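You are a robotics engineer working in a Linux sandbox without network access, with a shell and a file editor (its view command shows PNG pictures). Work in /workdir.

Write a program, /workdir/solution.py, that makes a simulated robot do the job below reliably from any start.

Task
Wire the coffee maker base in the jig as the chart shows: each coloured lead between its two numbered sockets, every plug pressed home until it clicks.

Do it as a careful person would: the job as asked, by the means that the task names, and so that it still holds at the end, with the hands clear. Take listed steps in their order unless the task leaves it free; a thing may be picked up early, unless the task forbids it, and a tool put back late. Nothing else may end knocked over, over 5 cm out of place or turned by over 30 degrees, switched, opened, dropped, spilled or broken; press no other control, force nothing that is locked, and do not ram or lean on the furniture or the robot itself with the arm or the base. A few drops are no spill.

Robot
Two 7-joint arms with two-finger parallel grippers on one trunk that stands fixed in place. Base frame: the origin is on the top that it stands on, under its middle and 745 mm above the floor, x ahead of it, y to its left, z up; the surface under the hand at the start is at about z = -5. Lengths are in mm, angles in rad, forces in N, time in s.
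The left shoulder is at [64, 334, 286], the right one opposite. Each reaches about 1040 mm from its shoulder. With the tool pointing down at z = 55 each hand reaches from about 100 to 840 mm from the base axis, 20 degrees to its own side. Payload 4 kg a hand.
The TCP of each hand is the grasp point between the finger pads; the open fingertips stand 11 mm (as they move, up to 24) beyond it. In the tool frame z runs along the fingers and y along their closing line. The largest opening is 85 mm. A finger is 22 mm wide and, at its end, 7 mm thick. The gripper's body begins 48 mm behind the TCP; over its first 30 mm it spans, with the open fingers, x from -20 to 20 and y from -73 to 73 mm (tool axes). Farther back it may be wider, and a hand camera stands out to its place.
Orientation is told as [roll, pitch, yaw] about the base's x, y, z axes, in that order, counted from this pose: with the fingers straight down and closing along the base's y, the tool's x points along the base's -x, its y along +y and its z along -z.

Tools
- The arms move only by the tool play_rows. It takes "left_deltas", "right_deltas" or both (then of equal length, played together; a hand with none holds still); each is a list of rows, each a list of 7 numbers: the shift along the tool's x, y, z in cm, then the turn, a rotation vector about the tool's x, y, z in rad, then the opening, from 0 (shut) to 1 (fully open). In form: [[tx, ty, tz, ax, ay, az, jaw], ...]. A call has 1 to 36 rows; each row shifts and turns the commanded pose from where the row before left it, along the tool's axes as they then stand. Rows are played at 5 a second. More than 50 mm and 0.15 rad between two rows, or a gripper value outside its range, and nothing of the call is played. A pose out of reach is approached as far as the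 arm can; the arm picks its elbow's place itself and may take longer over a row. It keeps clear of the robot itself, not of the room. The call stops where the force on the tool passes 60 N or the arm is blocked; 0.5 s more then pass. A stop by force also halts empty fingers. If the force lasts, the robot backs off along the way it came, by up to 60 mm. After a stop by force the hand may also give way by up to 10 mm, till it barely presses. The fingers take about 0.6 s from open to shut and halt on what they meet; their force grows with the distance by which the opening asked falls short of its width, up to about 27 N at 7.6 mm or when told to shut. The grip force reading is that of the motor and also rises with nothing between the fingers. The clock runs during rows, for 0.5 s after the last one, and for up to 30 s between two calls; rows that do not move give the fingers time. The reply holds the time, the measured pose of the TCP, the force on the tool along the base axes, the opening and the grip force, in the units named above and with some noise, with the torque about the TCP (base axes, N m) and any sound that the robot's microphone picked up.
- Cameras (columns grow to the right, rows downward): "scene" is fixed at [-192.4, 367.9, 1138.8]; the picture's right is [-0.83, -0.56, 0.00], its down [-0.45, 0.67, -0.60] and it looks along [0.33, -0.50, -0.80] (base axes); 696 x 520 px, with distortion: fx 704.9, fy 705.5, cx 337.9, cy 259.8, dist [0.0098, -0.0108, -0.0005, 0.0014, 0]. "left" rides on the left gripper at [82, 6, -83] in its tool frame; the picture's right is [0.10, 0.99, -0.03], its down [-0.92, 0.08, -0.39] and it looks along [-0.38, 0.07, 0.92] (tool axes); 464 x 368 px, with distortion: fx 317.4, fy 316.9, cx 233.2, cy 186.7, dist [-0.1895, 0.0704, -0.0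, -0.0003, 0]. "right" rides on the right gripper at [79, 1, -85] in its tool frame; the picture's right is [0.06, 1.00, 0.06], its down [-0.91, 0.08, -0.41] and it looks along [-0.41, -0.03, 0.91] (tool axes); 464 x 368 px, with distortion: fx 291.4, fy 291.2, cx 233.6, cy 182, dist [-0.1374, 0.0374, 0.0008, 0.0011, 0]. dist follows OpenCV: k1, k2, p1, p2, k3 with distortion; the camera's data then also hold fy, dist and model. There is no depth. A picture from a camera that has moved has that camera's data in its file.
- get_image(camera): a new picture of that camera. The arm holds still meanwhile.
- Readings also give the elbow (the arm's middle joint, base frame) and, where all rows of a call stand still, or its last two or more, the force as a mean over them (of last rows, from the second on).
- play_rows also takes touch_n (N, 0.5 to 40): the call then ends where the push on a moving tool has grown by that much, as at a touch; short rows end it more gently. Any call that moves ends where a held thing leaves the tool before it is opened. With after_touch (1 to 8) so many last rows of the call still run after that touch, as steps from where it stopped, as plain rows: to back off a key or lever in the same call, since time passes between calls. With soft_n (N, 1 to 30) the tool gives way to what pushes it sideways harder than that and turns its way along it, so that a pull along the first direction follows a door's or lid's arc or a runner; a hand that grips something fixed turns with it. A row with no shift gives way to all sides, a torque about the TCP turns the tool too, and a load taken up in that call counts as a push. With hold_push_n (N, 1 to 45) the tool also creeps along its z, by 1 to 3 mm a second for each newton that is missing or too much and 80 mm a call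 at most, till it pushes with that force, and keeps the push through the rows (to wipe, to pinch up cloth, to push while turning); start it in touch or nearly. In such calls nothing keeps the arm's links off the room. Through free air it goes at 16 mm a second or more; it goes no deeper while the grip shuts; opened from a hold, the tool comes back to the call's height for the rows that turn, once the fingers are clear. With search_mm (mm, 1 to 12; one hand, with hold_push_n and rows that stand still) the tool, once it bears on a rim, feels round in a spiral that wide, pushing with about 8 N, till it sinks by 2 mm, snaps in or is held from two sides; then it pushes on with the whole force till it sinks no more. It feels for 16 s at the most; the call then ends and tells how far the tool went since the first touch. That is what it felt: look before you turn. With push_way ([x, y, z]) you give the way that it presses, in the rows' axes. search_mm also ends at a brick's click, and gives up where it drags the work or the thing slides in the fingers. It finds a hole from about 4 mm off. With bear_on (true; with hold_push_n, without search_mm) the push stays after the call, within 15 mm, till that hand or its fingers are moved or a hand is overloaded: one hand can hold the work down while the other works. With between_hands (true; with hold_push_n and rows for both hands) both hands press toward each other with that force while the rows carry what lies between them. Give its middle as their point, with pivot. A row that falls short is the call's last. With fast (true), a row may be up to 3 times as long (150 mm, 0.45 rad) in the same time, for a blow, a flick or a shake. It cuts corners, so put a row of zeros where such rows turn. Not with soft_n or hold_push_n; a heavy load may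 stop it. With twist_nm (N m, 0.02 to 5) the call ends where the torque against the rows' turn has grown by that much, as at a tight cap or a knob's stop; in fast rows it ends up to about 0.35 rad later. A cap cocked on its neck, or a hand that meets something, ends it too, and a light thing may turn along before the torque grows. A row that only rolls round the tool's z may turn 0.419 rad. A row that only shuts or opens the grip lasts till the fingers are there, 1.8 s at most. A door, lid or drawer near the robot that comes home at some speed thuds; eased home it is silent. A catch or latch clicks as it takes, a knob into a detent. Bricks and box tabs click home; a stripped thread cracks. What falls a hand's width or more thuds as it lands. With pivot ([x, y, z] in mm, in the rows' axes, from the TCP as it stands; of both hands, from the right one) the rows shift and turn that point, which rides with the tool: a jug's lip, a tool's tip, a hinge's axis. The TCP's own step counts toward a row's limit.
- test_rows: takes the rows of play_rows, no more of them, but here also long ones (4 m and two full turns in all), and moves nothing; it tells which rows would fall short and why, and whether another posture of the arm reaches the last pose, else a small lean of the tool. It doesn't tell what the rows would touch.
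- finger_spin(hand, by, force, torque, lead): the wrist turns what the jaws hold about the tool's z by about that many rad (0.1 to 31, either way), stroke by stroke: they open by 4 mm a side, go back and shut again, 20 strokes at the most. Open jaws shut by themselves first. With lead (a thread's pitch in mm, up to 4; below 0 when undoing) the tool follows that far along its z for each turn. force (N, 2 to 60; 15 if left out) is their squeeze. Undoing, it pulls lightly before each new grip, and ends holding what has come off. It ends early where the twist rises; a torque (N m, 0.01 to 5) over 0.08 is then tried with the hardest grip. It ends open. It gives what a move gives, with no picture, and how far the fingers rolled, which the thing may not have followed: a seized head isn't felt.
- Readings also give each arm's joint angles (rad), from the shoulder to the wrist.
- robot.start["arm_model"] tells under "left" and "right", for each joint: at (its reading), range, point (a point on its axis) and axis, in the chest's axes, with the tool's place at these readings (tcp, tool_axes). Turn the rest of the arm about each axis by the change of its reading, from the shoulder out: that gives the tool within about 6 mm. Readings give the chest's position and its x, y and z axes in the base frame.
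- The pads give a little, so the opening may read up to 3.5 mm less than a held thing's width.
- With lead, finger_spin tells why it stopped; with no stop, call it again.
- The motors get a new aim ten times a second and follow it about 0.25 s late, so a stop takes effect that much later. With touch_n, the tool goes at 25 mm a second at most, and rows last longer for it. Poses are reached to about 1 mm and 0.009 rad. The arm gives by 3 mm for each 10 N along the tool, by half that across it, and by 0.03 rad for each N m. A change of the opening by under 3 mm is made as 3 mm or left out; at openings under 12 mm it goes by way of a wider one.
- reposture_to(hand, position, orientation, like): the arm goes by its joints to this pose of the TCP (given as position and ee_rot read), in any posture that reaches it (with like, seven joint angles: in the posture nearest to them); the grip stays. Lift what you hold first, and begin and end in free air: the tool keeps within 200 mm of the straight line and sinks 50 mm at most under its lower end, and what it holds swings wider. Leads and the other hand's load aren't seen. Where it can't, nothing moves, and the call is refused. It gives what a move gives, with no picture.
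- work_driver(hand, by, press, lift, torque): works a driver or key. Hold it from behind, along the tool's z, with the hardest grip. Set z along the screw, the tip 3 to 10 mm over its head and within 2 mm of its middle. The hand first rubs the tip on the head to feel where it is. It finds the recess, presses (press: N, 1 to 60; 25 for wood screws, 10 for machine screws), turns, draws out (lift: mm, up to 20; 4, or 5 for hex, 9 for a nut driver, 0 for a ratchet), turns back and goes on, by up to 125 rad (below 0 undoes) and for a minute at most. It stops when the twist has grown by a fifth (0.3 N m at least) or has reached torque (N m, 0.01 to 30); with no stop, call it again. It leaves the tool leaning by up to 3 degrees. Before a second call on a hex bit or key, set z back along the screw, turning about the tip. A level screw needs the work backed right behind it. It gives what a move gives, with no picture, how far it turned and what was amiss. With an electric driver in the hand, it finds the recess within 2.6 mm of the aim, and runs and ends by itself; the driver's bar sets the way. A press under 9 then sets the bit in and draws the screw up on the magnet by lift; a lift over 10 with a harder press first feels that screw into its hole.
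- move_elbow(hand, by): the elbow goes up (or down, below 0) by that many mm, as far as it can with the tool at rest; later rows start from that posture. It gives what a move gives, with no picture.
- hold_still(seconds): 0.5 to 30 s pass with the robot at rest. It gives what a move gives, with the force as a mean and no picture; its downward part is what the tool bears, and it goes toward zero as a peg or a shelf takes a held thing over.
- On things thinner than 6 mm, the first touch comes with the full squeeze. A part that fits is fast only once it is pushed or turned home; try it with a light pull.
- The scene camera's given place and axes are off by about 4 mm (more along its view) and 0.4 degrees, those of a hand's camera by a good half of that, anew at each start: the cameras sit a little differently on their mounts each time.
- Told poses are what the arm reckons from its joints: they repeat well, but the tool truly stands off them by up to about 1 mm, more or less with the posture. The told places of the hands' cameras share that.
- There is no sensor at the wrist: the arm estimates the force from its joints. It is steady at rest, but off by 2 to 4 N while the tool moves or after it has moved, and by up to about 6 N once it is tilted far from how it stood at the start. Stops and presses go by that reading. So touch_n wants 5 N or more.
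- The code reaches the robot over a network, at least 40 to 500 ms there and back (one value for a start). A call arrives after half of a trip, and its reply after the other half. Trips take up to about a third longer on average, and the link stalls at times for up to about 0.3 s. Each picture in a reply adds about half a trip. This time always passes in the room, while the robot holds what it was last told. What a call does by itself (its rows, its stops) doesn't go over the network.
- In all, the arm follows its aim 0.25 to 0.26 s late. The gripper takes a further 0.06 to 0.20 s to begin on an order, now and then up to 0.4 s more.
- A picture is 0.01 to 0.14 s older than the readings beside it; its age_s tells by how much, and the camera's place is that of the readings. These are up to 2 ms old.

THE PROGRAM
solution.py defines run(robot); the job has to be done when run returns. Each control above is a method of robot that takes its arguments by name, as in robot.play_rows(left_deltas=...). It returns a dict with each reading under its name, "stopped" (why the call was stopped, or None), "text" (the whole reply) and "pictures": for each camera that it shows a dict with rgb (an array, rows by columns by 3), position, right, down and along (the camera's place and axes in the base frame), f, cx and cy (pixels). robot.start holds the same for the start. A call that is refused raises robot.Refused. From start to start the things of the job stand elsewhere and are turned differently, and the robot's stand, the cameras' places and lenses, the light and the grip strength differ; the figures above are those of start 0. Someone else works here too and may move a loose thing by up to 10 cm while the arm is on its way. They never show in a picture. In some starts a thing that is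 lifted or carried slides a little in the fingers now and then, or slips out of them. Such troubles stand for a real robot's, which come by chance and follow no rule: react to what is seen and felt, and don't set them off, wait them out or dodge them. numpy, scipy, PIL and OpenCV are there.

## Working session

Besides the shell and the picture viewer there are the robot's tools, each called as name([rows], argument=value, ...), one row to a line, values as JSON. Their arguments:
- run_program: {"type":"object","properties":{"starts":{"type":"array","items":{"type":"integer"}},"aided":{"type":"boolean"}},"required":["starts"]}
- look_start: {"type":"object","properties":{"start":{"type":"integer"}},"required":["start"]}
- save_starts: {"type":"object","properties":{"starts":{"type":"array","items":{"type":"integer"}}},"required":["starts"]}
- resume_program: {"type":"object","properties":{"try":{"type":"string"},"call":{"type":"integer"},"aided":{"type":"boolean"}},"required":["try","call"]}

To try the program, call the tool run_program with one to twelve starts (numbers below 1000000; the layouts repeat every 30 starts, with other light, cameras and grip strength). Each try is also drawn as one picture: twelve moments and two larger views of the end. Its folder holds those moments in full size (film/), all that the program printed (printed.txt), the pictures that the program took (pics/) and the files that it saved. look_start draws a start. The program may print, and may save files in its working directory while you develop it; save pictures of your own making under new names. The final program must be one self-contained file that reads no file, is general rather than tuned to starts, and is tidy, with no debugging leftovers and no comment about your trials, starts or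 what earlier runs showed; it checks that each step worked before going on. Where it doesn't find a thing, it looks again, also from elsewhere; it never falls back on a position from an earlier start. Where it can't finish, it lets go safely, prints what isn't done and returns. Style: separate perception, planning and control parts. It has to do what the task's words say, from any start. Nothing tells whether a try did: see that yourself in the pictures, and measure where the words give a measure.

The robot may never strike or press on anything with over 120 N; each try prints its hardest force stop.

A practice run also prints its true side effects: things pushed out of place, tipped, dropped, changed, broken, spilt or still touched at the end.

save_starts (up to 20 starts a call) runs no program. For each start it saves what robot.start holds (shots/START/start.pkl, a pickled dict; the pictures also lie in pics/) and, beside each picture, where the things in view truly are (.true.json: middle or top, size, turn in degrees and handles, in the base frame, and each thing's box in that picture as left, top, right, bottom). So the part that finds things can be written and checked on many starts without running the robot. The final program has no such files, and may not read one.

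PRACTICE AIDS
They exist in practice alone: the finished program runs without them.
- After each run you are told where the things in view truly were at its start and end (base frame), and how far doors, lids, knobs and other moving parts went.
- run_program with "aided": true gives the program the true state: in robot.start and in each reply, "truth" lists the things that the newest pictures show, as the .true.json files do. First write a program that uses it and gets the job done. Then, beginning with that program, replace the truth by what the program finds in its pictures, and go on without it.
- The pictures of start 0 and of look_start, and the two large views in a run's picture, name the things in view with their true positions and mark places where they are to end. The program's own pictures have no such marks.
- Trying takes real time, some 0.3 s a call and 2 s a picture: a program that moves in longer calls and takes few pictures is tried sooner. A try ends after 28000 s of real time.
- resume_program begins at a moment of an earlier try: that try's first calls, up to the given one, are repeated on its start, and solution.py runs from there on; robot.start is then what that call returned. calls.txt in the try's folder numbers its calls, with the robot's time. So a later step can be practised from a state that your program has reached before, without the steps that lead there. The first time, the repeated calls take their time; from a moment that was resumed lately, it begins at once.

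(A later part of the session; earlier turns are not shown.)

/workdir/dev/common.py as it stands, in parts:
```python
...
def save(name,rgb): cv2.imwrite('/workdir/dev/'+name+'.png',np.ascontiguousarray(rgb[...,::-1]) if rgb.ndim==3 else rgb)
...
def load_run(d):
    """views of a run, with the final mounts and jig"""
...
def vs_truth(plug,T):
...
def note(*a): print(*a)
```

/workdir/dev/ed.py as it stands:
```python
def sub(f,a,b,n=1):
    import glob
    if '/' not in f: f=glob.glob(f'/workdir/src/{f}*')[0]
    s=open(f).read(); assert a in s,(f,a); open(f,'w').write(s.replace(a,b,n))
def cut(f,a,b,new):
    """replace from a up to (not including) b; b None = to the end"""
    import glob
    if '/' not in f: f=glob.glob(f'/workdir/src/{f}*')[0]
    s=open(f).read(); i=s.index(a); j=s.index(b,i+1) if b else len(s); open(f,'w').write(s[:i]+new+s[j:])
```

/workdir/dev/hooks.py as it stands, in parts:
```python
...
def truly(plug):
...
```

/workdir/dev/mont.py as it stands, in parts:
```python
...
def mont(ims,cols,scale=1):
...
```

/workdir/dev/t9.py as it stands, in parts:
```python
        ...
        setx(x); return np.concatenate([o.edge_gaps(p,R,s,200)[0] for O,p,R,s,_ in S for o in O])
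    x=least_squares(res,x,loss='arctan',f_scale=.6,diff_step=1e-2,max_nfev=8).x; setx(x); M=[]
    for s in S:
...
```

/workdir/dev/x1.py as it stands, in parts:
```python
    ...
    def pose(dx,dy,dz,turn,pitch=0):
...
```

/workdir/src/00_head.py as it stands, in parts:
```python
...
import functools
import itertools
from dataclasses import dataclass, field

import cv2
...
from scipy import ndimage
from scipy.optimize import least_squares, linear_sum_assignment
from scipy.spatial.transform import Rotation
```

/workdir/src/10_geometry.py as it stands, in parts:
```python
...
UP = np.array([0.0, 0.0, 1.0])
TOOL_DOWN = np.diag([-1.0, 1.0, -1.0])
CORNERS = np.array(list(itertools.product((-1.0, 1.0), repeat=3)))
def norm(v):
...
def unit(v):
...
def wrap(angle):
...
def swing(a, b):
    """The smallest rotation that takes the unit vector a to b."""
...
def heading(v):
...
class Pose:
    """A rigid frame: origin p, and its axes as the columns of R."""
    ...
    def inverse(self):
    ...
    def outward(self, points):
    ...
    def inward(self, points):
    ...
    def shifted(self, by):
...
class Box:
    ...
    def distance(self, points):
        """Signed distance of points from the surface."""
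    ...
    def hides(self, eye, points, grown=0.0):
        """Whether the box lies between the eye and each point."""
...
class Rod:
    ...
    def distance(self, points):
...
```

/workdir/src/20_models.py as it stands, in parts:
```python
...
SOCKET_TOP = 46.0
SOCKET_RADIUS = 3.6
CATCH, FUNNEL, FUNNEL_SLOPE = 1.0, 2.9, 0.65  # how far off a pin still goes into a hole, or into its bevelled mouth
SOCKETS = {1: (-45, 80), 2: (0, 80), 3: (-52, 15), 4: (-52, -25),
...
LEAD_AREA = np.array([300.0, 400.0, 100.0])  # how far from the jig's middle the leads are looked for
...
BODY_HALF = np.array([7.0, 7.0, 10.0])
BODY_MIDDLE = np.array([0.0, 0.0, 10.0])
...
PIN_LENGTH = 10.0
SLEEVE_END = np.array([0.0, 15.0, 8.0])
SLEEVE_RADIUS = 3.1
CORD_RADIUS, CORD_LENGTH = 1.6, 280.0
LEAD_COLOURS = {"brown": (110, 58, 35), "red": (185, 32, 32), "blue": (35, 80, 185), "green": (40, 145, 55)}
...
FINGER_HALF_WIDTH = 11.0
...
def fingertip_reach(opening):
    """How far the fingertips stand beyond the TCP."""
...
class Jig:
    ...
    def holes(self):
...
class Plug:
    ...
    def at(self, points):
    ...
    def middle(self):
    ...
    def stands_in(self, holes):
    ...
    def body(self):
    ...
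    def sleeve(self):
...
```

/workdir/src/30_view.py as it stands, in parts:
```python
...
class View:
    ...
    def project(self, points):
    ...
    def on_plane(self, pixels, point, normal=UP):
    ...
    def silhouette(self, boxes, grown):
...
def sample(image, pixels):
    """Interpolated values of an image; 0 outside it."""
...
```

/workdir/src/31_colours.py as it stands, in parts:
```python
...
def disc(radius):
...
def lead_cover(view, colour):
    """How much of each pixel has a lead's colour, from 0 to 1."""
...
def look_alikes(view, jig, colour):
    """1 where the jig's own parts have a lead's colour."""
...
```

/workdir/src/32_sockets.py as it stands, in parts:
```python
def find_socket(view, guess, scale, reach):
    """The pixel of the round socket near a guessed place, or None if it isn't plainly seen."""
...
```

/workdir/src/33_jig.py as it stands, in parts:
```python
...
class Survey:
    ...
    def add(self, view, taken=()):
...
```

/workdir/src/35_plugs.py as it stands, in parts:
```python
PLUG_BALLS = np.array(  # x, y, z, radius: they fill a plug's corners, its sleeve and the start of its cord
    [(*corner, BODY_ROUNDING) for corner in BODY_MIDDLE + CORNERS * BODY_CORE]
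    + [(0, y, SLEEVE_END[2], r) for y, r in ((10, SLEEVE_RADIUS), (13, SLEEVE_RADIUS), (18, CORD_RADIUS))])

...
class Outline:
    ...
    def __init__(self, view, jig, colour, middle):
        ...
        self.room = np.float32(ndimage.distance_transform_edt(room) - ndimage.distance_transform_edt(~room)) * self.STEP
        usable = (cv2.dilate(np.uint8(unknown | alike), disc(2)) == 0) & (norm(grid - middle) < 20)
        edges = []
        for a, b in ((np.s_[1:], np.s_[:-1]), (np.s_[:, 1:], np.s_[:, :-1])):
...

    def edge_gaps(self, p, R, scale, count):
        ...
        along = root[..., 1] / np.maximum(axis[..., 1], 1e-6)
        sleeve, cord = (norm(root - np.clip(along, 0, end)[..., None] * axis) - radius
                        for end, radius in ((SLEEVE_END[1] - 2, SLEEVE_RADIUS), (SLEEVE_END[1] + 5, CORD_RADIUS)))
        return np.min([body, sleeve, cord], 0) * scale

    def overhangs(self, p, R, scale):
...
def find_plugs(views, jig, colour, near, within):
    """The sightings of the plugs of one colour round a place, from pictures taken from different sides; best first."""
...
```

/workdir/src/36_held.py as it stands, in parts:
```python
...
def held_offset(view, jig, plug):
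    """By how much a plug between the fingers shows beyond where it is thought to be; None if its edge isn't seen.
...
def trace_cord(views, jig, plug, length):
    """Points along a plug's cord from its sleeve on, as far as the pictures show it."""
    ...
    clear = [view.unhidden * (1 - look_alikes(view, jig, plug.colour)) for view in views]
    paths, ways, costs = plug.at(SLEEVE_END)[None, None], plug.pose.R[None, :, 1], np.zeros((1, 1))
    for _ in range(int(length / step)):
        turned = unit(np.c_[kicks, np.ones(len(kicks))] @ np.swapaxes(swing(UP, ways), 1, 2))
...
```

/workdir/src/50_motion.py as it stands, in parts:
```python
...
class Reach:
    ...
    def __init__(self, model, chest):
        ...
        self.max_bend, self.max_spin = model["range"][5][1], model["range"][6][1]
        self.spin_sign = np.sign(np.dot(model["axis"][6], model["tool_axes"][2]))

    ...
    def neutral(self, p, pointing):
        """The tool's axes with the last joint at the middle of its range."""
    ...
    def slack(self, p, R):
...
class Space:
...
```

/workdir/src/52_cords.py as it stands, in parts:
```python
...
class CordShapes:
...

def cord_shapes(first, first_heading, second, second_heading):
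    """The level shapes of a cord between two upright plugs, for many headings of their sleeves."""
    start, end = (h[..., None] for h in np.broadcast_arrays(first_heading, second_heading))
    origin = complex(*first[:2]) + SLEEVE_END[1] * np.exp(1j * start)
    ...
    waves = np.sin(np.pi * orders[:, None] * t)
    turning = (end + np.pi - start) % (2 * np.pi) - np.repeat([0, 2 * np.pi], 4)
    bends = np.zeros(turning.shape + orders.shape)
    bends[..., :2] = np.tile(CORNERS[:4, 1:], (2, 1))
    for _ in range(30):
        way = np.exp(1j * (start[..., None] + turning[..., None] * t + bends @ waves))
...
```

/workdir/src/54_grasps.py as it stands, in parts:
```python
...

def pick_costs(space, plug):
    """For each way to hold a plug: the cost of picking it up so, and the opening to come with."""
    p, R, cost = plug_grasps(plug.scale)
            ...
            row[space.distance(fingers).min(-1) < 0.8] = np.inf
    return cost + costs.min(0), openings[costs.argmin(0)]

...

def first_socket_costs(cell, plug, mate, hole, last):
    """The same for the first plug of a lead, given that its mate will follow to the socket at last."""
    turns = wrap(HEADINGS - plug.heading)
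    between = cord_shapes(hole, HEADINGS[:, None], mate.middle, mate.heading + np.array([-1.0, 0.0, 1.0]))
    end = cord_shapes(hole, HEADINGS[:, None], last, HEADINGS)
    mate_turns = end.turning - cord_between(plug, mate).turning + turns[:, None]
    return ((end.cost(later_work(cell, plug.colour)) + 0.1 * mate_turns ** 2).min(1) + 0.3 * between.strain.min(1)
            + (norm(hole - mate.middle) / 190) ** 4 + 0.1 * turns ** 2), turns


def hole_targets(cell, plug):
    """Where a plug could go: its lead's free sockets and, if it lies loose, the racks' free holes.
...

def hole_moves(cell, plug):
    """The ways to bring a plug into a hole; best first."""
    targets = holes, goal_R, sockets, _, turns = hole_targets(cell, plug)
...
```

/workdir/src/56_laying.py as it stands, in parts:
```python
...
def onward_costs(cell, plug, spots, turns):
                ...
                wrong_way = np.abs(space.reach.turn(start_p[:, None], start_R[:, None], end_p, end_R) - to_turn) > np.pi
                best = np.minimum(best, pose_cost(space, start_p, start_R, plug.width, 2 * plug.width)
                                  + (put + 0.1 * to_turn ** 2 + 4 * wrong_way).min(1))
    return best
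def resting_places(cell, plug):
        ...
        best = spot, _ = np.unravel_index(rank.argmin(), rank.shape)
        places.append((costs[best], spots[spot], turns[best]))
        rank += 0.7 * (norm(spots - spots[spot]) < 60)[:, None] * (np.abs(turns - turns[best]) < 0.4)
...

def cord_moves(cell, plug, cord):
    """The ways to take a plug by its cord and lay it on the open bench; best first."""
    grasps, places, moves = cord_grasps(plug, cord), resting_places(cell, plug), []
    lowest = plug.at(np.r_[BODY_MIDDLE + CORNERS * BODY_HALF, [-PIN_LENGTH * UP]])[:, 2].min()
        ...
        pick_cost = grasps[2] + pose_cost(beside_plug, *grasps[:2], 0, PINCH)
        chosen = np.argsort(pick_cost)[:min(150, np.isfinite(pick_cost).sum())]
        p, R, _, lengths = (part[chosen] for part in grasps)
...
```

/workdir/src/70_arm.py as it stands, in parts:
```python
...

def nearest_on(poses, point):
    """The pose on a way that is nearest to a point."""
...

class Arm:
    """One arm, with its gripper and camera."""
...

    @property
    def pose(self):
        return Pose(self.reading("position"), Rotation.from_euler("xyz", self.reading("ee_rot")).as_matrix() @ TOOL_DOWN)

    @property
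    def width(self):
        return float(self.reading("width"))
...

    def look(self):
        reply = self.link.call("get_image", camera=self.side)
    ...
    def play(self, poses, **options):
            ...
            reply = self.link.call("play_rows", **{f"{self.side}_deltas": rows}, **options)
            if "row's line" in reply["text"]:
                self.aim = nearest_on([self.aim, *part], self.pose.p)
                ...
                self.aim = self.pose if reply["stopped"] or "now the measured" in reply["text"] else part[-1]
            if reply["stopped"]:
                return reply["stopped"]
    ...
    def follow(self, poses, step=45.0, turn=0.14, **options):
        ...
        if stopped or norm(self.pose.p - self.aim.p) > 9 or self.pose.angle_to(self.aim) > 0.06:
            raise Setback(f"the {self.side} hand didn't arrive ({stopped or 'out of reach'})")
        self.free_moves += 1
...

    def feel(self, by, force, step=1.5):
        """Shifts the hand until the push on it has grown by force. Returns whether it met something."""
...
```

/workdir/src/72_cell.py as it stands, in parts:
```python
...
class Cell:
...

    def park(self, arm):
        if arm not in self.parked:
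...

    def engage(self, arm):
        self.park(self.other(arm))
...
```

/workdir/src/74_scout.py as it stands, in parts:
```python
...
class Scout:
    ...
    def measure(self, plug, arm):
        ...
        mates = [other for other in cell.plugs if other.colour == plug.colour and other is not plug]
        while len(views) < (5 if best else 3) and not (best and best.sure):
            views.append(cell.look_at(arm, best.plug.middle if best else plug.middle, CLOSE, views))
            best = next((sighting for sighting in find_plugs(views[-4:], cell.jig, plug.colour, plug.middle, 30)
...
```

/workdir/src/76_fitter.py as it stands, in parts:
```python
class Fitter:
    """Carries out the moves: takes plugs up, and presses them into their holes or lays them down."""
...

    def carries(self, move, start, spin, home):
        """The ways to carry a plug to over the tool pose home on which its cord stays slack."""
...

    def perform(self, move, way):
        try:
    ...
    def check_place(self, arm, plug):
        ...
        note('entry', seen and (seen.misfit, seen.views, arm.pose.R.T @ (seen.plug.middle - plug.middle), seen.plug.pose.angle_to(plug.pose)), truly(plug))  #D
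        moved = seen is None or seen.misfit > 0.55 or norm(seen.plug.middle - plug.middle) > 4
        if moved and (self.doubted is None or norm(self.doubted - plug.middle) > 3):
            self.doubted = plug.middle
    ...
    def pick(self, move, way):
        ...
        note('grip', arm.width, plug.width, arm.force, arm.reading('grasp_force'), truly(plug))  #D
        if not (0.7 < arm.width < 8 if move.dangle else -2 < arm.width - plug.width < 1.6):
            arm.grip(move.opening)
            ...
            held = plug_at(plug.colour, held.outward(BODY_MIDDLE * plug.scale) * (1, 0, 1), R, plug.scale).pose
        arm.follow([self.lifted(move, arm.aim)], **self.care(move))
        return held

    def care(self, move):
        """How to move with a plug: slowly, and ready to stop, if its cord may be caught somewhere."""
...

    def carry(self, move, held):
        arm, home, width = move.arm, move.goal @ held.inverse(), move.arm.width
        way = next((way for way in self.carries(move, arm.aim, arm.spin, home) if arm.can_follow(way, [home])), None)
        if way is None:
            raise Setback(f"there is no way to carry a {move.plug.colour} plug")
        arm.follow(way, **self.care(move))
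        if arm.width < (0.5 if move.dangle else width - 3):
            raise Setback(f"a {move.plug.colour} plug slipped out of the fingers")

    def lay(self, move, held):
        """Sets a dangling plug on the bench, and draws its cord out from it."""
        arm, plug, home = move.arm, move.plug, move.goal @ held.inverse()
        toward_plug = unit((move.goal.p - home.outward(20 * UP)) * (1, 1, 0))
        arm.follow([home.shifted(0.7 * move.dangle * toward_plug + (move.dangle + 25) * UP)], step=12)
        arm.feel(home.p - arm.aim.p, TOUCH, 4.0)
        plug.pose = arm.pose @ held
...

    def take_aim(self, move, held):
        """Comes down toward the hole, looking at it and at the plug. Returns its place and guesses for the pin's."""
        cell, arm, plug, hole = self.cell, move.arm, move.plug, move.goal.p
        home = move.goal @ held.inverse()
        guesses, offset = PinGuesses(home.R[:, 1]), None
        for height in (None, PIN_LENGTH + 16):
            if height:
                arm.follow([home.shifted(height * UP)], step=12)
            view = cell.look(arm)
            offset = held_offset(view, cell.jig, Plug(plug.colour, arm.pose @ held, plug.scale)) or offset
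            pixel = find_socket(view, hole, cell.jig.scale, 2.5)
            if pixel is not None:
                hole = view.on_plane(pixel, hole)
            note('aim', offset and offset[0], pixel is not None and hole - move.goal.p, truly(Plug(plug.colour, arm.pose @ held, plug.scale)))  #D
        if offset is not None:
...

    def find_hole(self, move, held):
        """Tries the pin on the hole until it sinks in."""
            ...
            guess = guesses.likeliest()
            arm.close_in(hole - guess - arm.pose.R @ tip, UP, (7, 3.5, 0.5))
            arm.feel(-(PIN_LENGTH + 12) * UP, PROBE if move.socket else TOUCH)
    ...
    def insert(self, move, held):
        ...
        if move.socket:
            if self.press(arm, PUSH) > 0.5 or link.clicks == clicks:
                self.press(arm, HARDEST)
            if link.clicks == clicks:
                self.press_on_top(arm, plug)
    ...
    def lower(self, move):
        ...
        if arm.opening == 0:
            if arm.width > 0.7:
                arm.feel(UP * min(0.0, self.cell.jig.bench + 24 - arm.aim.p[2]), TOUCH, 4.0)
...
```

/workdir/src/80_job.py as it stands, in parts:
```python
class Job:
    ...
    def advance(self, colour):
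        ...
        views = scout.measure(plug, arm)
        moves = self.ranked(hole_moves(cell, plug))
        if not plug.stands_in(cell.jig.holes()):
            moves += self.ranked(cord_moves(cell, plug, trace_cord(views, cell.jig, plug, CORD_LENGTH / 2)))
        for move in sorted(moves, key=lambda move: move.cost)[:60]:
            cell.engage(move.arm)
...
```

```bash
cd /workdir; python3 - <<'E'
exec(open('/workdir/dev/ed.py').read())
sub('00','import itertools\n','import itertools\nimport re\n')
sub('00','least_squares, linear_sum_assignment','least_squares')
# arm
cut('70','def nearest_on','class Arm:','')
cut('70','''            if "row's line" in''','''            if reply["stopped"]:''','''            row = re.search(r"stopped in row (\\d+).*on the row's line", reply["text"])
            if row:
                way = [self.aim, *part][:int(row[1]) + 1]
                along = next((unit(way[-1].p - pose.p) for pose in way[::-1] if norm(way[-1].p - pose.p) > 0.01), UP)
                self.aim = way[-1].shifted(along * ((self.pose.p - way[-1].p) @ along))
            else:
                self.aim = self.pose if reply["stopped"] or "now the measured" in reply["text"] else part[-1]
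''')
sub('70','''            raise Setback(f"the {self.side} hand didn't''','''            self.aim, self.free_moves = self.pose, 0
            raise Setback(f"the {self.side} hand didn't''')
sub('70','''    def feel(self''','''    def unwind(self, goal):
        """Goes to a pose by the joints, into the plain posture with the elbow up."""
        turn = self.reach.turn_sign * heading(goal.p - self.reach.shoulder)
        self.link.call("reposture_to", hand=self.side, position=goal.p.tolist(), like=[turn, 0.4, 0, 1.4, 0, 1.3, 0],
                       orientation=Rotation.from_matrix(goal.R @ TOOL_DOWN).as_euler("xyz").tolist())
        self.aim, self.free_moves = self.pose, 0

    def feel(self''')
sub('70','''    def look(self''','''    @property
    def wound_up(self):
        joints = self.reading("joint angles")
        return max(abs(joints[2]), abs(joints[4])) > 1.4

    def look(self''')
sub('50','''        self.spin_sign =''','''        self.turn_sign = float(np.sign(model["axis"][0][2]))
        self.spin_sign =''')
cut('72','    def park(self','    def engage','''    def park(self, arm, afresh=False):
        if afresh or (arm not in self.parked and (arm.wound_up or not self.travel(arm, self.rest_pose(arm)))):
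            self.rise(arm)
            p = self.rest_pose(arm).p
            arm.unwind(Pose(p, arm.reach.neutral(p, -UP)))
            note('unwound', arm.side, arm.reading('joint angles'))  #D
        self.parked.add(arm)

''')
# perception
sub('35','they fill a plug\'s corners, its sleeve and the start of its cord','they fill a plug\'s corners and its sleeve')
sub('35','((10, SLEEVE_RADIUS), (13, SLEEVE_RADIUS), (18, CORD_RADIUS))','((9.5, SLEEVE_RADIUS), (12.5, SLEEVE_RADIUS - 0.4))')
sub('35','''        usable = (cv2.dilate(np.uint8(unknown | alike), disc(2)) == 0) & (norm(grid - middle) < 20)
''','''        near_thick = cv2.dilate(np.uint8(self.room > 2.7), disc(11)) > 0
        usable = (cv2.dilate(np.uint8(unknown | alike), disc(2)) == 0) & (norm(grid - middle) < 20) & near_thick
''')
sub('35','''        sleeve, cord = (norm(root - np.clip(along, 0, end)[..., None] * axis) - radius
                        for end, radius in ((SLEEVE_END[1] - 2, SLEEVE_RADIUS), (SLEEVE_END[1] + 5, CORD_RADIUS)))
        return np.min([body, sleeve, cord], 0) * scale
''','''        sleeve = norm(root - np.clip(along, 0, SLEEVE_END[1] - 1.5)[..., None] * axis) - SLEEVE_RADIUS
        return np.minimum(body, sleeve) * scale
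''')
sub('36','''    paths, ways, costs = plug.at(SLEEVE_END)[None, None], plug.pose.R[None, :, 1], np.zeros((1, 1))
''','''    ways = unit(np.c_[4 * kicks, np.ones(len(kicks))]) @ swing(UP, plug.pose.R[:, 1]).T
    paths, costs = np.tile(plug.at(SLEEVE_END), (len(ways), 1, 1)), 2 * np.sum(kicks ** 2, -1, keepdims=True)
''')
s=open('src/36_held.py').read()
s+='''def cord_points(views, jig, plugs):
    """The places at which three pictures agree that there is a cord, and no other one denies it."""
    solids = [plug.body() for plug in plugs]
    heights = jig.pose.p + np.arange(1.5, 90, 1.5)[:, None] * UP
    found = [np.zeros((0, 3))]
    for colour in LEAD_COLOURS:
        clear = [view.unhidden * (1 - look_alikes(view, jig, colour)) * (1 - view.silhouette(solids, 1.0))
                 for view in views]
        covers = [lead_cover(view, colour) * mask for view, mask in zip(views, clear)]
        for source, cover in zip(views[:-2], covers):
            pixels = np.argwhere(cover > 0.7)[::2, ::-1]
            if len(pixels):
                pixels = pixels[np.all(np.abs(jig.pose.inward(source.on_plane(pixels, jig.pose.p))) < LEAD_AREA, -1)]
            if len(pixels):
                points = np.concatenate([source.on_plane(pixels, height) for height in heights])
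                hits = np.array([sample(cover, view.project(points)) > 0.5 for view, cover in zip(views, covers)])
                points, hits = points[hits.sum(0) >= 3], hits[:, hits.sum(0) >= 3]
                denied = [(sample(mask, view.project(points)) > 0.99) & ~jig.hides(view.pose.p, points + UP) & ~hit
                          for view, mask, hit in zip(views, clear, hits)]
                found.append(points[~np.any(denied, 0) & (jig.distance(points) > 0)])
    return np.unique(np.round(np.concatenate(found) / 1.5), axis=0) * 1.5


'''
open('src/36_held.py','w').write(s)
# cords
sub('52','''def cord_shapes(first, first_heading, second, second_heading):
    """The level shapes of a cord between two upright plugs, for many headings of their sleeves."""
''','''def cord_shapes(first, first_heading, second, second_heading, turning=None):
    """The level shapes of a cord between two plugs, for many headings of their sleeves and, if known, turnings."""
''')
sub('52','''    turning = (end + np.pi - start) % (2 * np.pi) - np.repeat([0, 2 * np.pi], 4)
    bends = np.zeros(turning.shape + orders.shape)
    bends[..., :2] = np.tile(CORNERS[:4, 1:], (2, 1))
''','''    turning = (end + np.pi - start) % (2 * np.pi) - (0, 2 * np.pi) if turning is None else turning[..., None]
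    turning = np.repeat(turning, 4, -1)
    bends = np.zeros(turning.shape + orders.shape)
    bends[..., :2] = CORNERS[:turning.shape[-1], 1:]
''')
cut('54','def first_socket_costs','def hole_targets','''def first_socket_costs(cell, plug, mate, hole, last):
    """The same for the first plug of a lead; its mate turns a little in the rack, and will follow to the socket last."""
    turns, yields = wrap(HEADINGS - plug.heading), np.array([-1.0, 0.0, 1.0])
    turning = cord_between(plug, mate).turning - turns[:, None]
    between = cord_shapes(hole, HEADINGS[:, None], mate.middle, mate.heading + yields, turning + yields)
    end = cord_shapes(hole, HEADINGS[:, None], last, HEADINGS)
    return ((end.cost(later_work(cell, plug.colour)) + 0.1 * (end.turning - turning) ** 2).min(1)
            + 0.5 * between.strain.min(1) + (norm(hole - mate.middle) / 190) ** 4 + 0.1 * turns ** 2), turns


''')
sub('54','''def pick_costs(space, plug):''','''def snag_costs(cords, p, R, opening, harmless):
    """For many grasps, the cost of the points of cords that would lie between the fingers or under them."""
    x, y, z = np.moveaxis((cords - p[:, None]) @ R, -1, 0)
    beside = np.abs(y) - opening / 2
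    met = (np.abs(x) < FINGER_HALF_WIDTH + 1) & (z > -20) & (z < fingertip_reach(opening) + 1) & ~harmless
    return 6 * np.tanh(np.sum(met & (beside < 1.5), -1) / 12) + 1.5 * np.tanh(np.sum(met & (beside < 8), -1) / 20)


def pick_costs(space, plug, cords):''')
sub('54','''    return cost + costs.min(0), openings''','''    cords = cords[norm(cords - plug.middle) < 55]
    cost = cost + snag_costs(cords, p, R, openings[1], norm(cords - plug.at(SLEEVE_END)) < 12)
    return cost + costs.min(0), openings''')
sub('54','''def hole_moves(cell, plug):
    """The ways to bring a plug into a hole; best first."""''','''def hole_moves(cell, plug, cords=np.zeros((0, 3))):
    """The ways to bring a plug into a hole, given points of the cords round it; best first."""''')
sub('54','pick_costs(space, plug)\n','pick_costs(space, plug, cords)\n')
sub('56','''def cord_moves(cell, plug, cord):
    """The ways to take a plug by its cord and lay it on the open bench; best first."""
''','''def cord_moves(cell, plug, cord, cords):
    """The ways to take a plug by its cord, and by no other stretch of cord, and lay it on the open bench."""
    gaps = norm(cords[:, None] - cord)
    along = np.where(gaps.min(1) < 4.5, np.cumsum(np.r_[0, norm(np.diff(cord, axis=0))])[gaps.argmin(1)], np.inf)
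    along[plug.sleeve().distance(cords) < 2] = 0
''')
sub('56','''        chosen = np.argsort(pick_cost)[:min(150''','''        usable = np.isfinite(pick_cost)
        p, R, _, lengths = (part[usable] for part in grasps)
        pick_cost[usable] += 1.5 * snag_costs(cords, p, R, PINCH, np.abs(along - lengths[:, None]) < 40)
        chosen = np.argsort(pick_cost)[:min(150''')
sub('56','np.isfinite(pick_cost).sum())]','usable.sum())]')
sub('56','''plug.width, 2 * plug.width)
''','''plug.width, 2 * plug.width) + weakness[grasp]
''')
# fitter
cut('76','    def carries','    def perform','''    def carries(self, move, grasp, spin, held):
        """The ways to lift a plug and carry it to over its goal on which it hangs free and its cord stays slack.

        While its mate isn't in a socket they keep low, since a raised cord levers the mate out of its rack.
        """
        cell, plug, home = self.cell, move.plug, move.goal @ held.inverse()
        space, mate = cell.space(move.arm, plug), cell.mate(plug)

        def lowest(pose):
            if move.dangle:
                return pose.outward(20 * UP) - (move.dangle + 15) * UP
            return (pose @ held).outward(-PIN_LENGTH * plug.scale * UP)

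        over_jig = SOCKET_TOP * cell.jig.scale + np.array([15, 30, 46])
        for height in over_jig[-1:] if mate.socket else over_jig if move.socket else (42, *over_jig):
            over = home.shifted(UP * (space.bench + height - lowest(home)[2]))
            extra = space.headroom(over.p, over.R, plug.width)
            lifted = space.above(grasp.shifted((PIN_LENGTH + 8) * UP), plug.width, extra)
            for way, _ in routes(space, lifted, spin, over, plug.width, extra, move.turn):
                ends = np.array([lowest(pose) for pose in paced(lifted, way, 8, 0.3)])
                stretch = max(norm(pose.outward(20 * UP) - mate.middle) for pose in way) + move.dangle
                if space.distance(ends).min() > (14 if move.dangle else 8) and stretch < CORD_LENGTH:
                    yield lifted, way

    def way_for(self, move):
        """The way to over the plug, if the robot can do the whole move after it; else None."""
        arm, grasp, home = move.arm, move.grasp, move.goal @ move.hold
        entry = grasp.shifted(ENTRY * entry_way(grasp.R))
        carries = self.carries(move, grasp, arm.reach.spin(grasp.p, grasp.R), move.hold.inverse())
        for lifted, carry in itertools.islice(carries, 2):
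            then = [entry], [grasp], [lifted], carry, [home.shifted(-10 * UP)]
            way = self.cell.way_to(arm, self.cell.space(arm).above(entry, arm.opening), then)
            if way is not None:
                return way
        return None

''')
sub('76','''        moved = seen is None or seen.misfit > 0.55 or norm(seen.plug.middle - plug.middle) > 4
''','''        sight = unit(plug.middle - arm.view.pose.p)
        moved = seen is None or seen.misfit > 0.55 or norm(np.cross(seen.plug.middle - plug.middle, sight)) > 3
''')
sub('76','0.7 < arm.width < 8','EMPTY < arm.width < 8')
sub('76','''        arm.follow([self.lifted(move, arm.aim)], **self.care(move))
''','')
cut('76','    def care','    def lay','''    def carry(self, move, held):
        """Lifts and carries a plug; slowly, and ready to stop, if its cord may be caught somewhere."""
        arm, home, width = move.arm, move.goal @ held.inverse(), move.arm.width
        standing = move.plug.stands_in(self.cell.jig.holes())
        pace = {"step": 16, "turn": 0.1} if standing else {"step": 5, "turn": 0.06, "touch_n": 1.3 * TOUCH}
        for lifted, way in self.carries(move, arm.aim, arm.spin, held):
            if arm.can_follow([lifted], way, [home]):
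                arm.follow([lifted], **pace)
                arm.follow(way, **pace)
                if arm.width < max(EMPTY, width - 3):
                    raise Setback(f"a {move.plug.colour} plug slipped out of the fingers")
                return
        raise Setback(f"there is no way to carry a {move.plug.colour} plug")

''')
sub('76','if arm.width > 0.7:','if arm.width > EMPTY:')
sub('76','class Fitter:','EMPTY = 0.2  # the most that shut fingers read with nothing between them\n\n\nclass Fitter:')
sub('76','''            if self.press(arm, PUSH) > 0.5 or link.clicks == clicks:
                self.press(arm, HARDEST)
''','''            if self.press(arm, PUSH) > 0.5 or link.clicks == clicks:
                self.press(arm, HARDEST if link.clicks == clicks else PUSH)
''')
cut('76','    def take_aim','    def find_hole','''    def take_aim(self, move, held):
        """Looks at the hole and at the plug in the fingers. Returns the hole's place, and guesses for the pin's."""
        cell, arm, plug, hole = self.cell, move.arm, move.plug, move.goal.p
        view, guesses = cell.look(arm), PinGuesses(arm.pose.R[:, 1])
        offset = held_offset(view, cell.jig, Plug(plug.colour, arm.pose @ held, plug.scale))
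        if offset is not None:
            guesses.see(*offset)
        pixel = find_socket(view, hole, cell.jig.scale, 2.5)
        if pixel is not None:
            hole = view.on_plane(pixel, hole)
        note('aim', offset and offset[0], pixel is not None and hole - move.goal.p, truly(Plug(plug.colour, arm.pose @ held, plug.scale)))  #D
        return hole, guesses

''')
sub('76','UP, (7, 3.5, 0.5))','UP, (8, 4, 1))')
sub('20','= 1.0, 2.9, 0.65','= 0.8, 2.9, 0.65')
sub('74','''while len(views) < (5 if best else 3) and not (best and best.sure):''','''while len(views) < (5 if best else 3) and not (
                best and best.sure and (len(views) > 3 or best.plug.stands_in(cell.jig.holes()))):''')
sub('80','''        moves = self.ranked(hole_moves(cell, plug))
        if not plug.stands_in(cell.jig.holes()):
            moves += self.ranked(cord_moves(cell, plug, trace_cord(views, cell.jig, plug, CORD_LENGTH / 2)))
''','''        cords = cord_points(views, cell.jig, cell.plugs)
        moves = self.ranked(hole_moves(cell, plug, cords))
        if not plug.stands_in(cell.jig.holes()):
            moves += self.ranked(cord_moves(cell, plug, trace_cord(views, cell.jig, plug, CORD_LENGTH / 2), cords))
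''')
sub('56','''        places.append((costs[best], spots[spot], turns[best]))''','''        places.append((costs[best] + 2, spots[spot], turns[best]))''')
E
cat > dev/t21.py <<'E'
exec(open('/workdir/dev/common.py').read())
cases=[('011_start9','brown',97,109),('011_start17','blue',303,315),('011_start12','brown',125,140),('011_start0','brown',185,198),('011_start9','brown',124,136),('011_start17','blue',332,344),('011_start12','brown',99,113),('011_start0','brown',88,97)]
ims=[]
for d,c,lo,hi in cases[int(sys.argv[1])::2]:
    d='/workdir/runs/'+d; V,jig=load_run(d); N=[int(f[-8:-4]) for f in sorted(glob.glob(d+'/v*.pkl'))]; g=[v for n,v in zip(N,V) if lo<=n<=hi][-4:]
    t=max([t for t in g[-1].truth if t['name']==c+' plug'],key=lambda t:t['tilt']); s=find_plugs(g,jig,c,np.array(t['centre']),30)[0]; t0=time.time()
    C=cord_points(g,jig,[s.plug]); t1=time.time(); L=trace_cord(g,jig,s.plug,140)
    print(d[-7:],lo,'%.2f %.2f'%(s.misfit,s.lead),vs_truth(s.plug,g[-1].truth),len(C),len(L),'%.1f'%(t1-t0))
    im=np.full((300,300,3),255,np.uint8); px=lambda p:np.int32(150-(p[...,1::-1]-s.plug.middle[1::-1])*1.5)
    for q in C[np.argsort(C[:,2])]: h=min(1,(q[2]-jig.bench)/70); cv2.circle(im,px(q).tolist(),1,(int(255*h),150,int(255*(1-h))),-1)
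    cv2.polylines(im,[px(L)],False,(0,0,0),1); cv2.polylines(im,[cv2.convexHull(px(s.plug.at(BODY_MIDDLE+CORNERS*BODY_HALF)))],True,(255,0,0),1); ims.append(im)
save('m%d'%(1+int(sys.argv[1])),mont(ims,4,1))
E
export OMP_NUM_THREADS=1; python3 dev/t21.py 0 > /tmp/a 2>&1 & python3 dev/t21.py 1 > /tmp/b 2>&1; wait; cat /tmp/a /tmp/b | tail -32 | cut -c1-130; python3 -c "
import cv2,numpy as np; cv2.imwrite('dev/m1.png',np.vstack([cv2.imread('dev/m1.png'),cv2.imread('dev/m2.png')]))"
```

```text
_start9 97 0.36 0.12 d[0.4 0.  0.4] yaw87 tilt 91/90 2255 36 0.2
start12 125 0.37 0.04 d[-0.4  0.6  0.6] yaw1 tilt 90/90 5055 5 0.3
_start9 124 0.27 0.03 d[ 0.3  0.1 -0.2] yaw0 tilt 56/55 1971 36 0.1
start12 99 0.36 0.10 d[-0.6 -0.1 -0.3] yaw0 tilt 93/93 3560 10 0.2
start17 303 0.29 0.12 d[ 0.4 -0.2 -0.1] yaw2 tilt 82/83 1484 36 0.1
_start0 185 0.38 0.07 d[-0.7 -0.   0. ] yaw1 tilt 91/90 544 36 0.1
start17 332 0.20 0.16 d[-0.1  0.1  0.8] yaw-1 tilt 89/88 5600 36 0.3
_start0 88 0.25 0.14 d[-0.1  0.2 -0.4] yaw-19 tilt 92/94 2599 36 0.1
```

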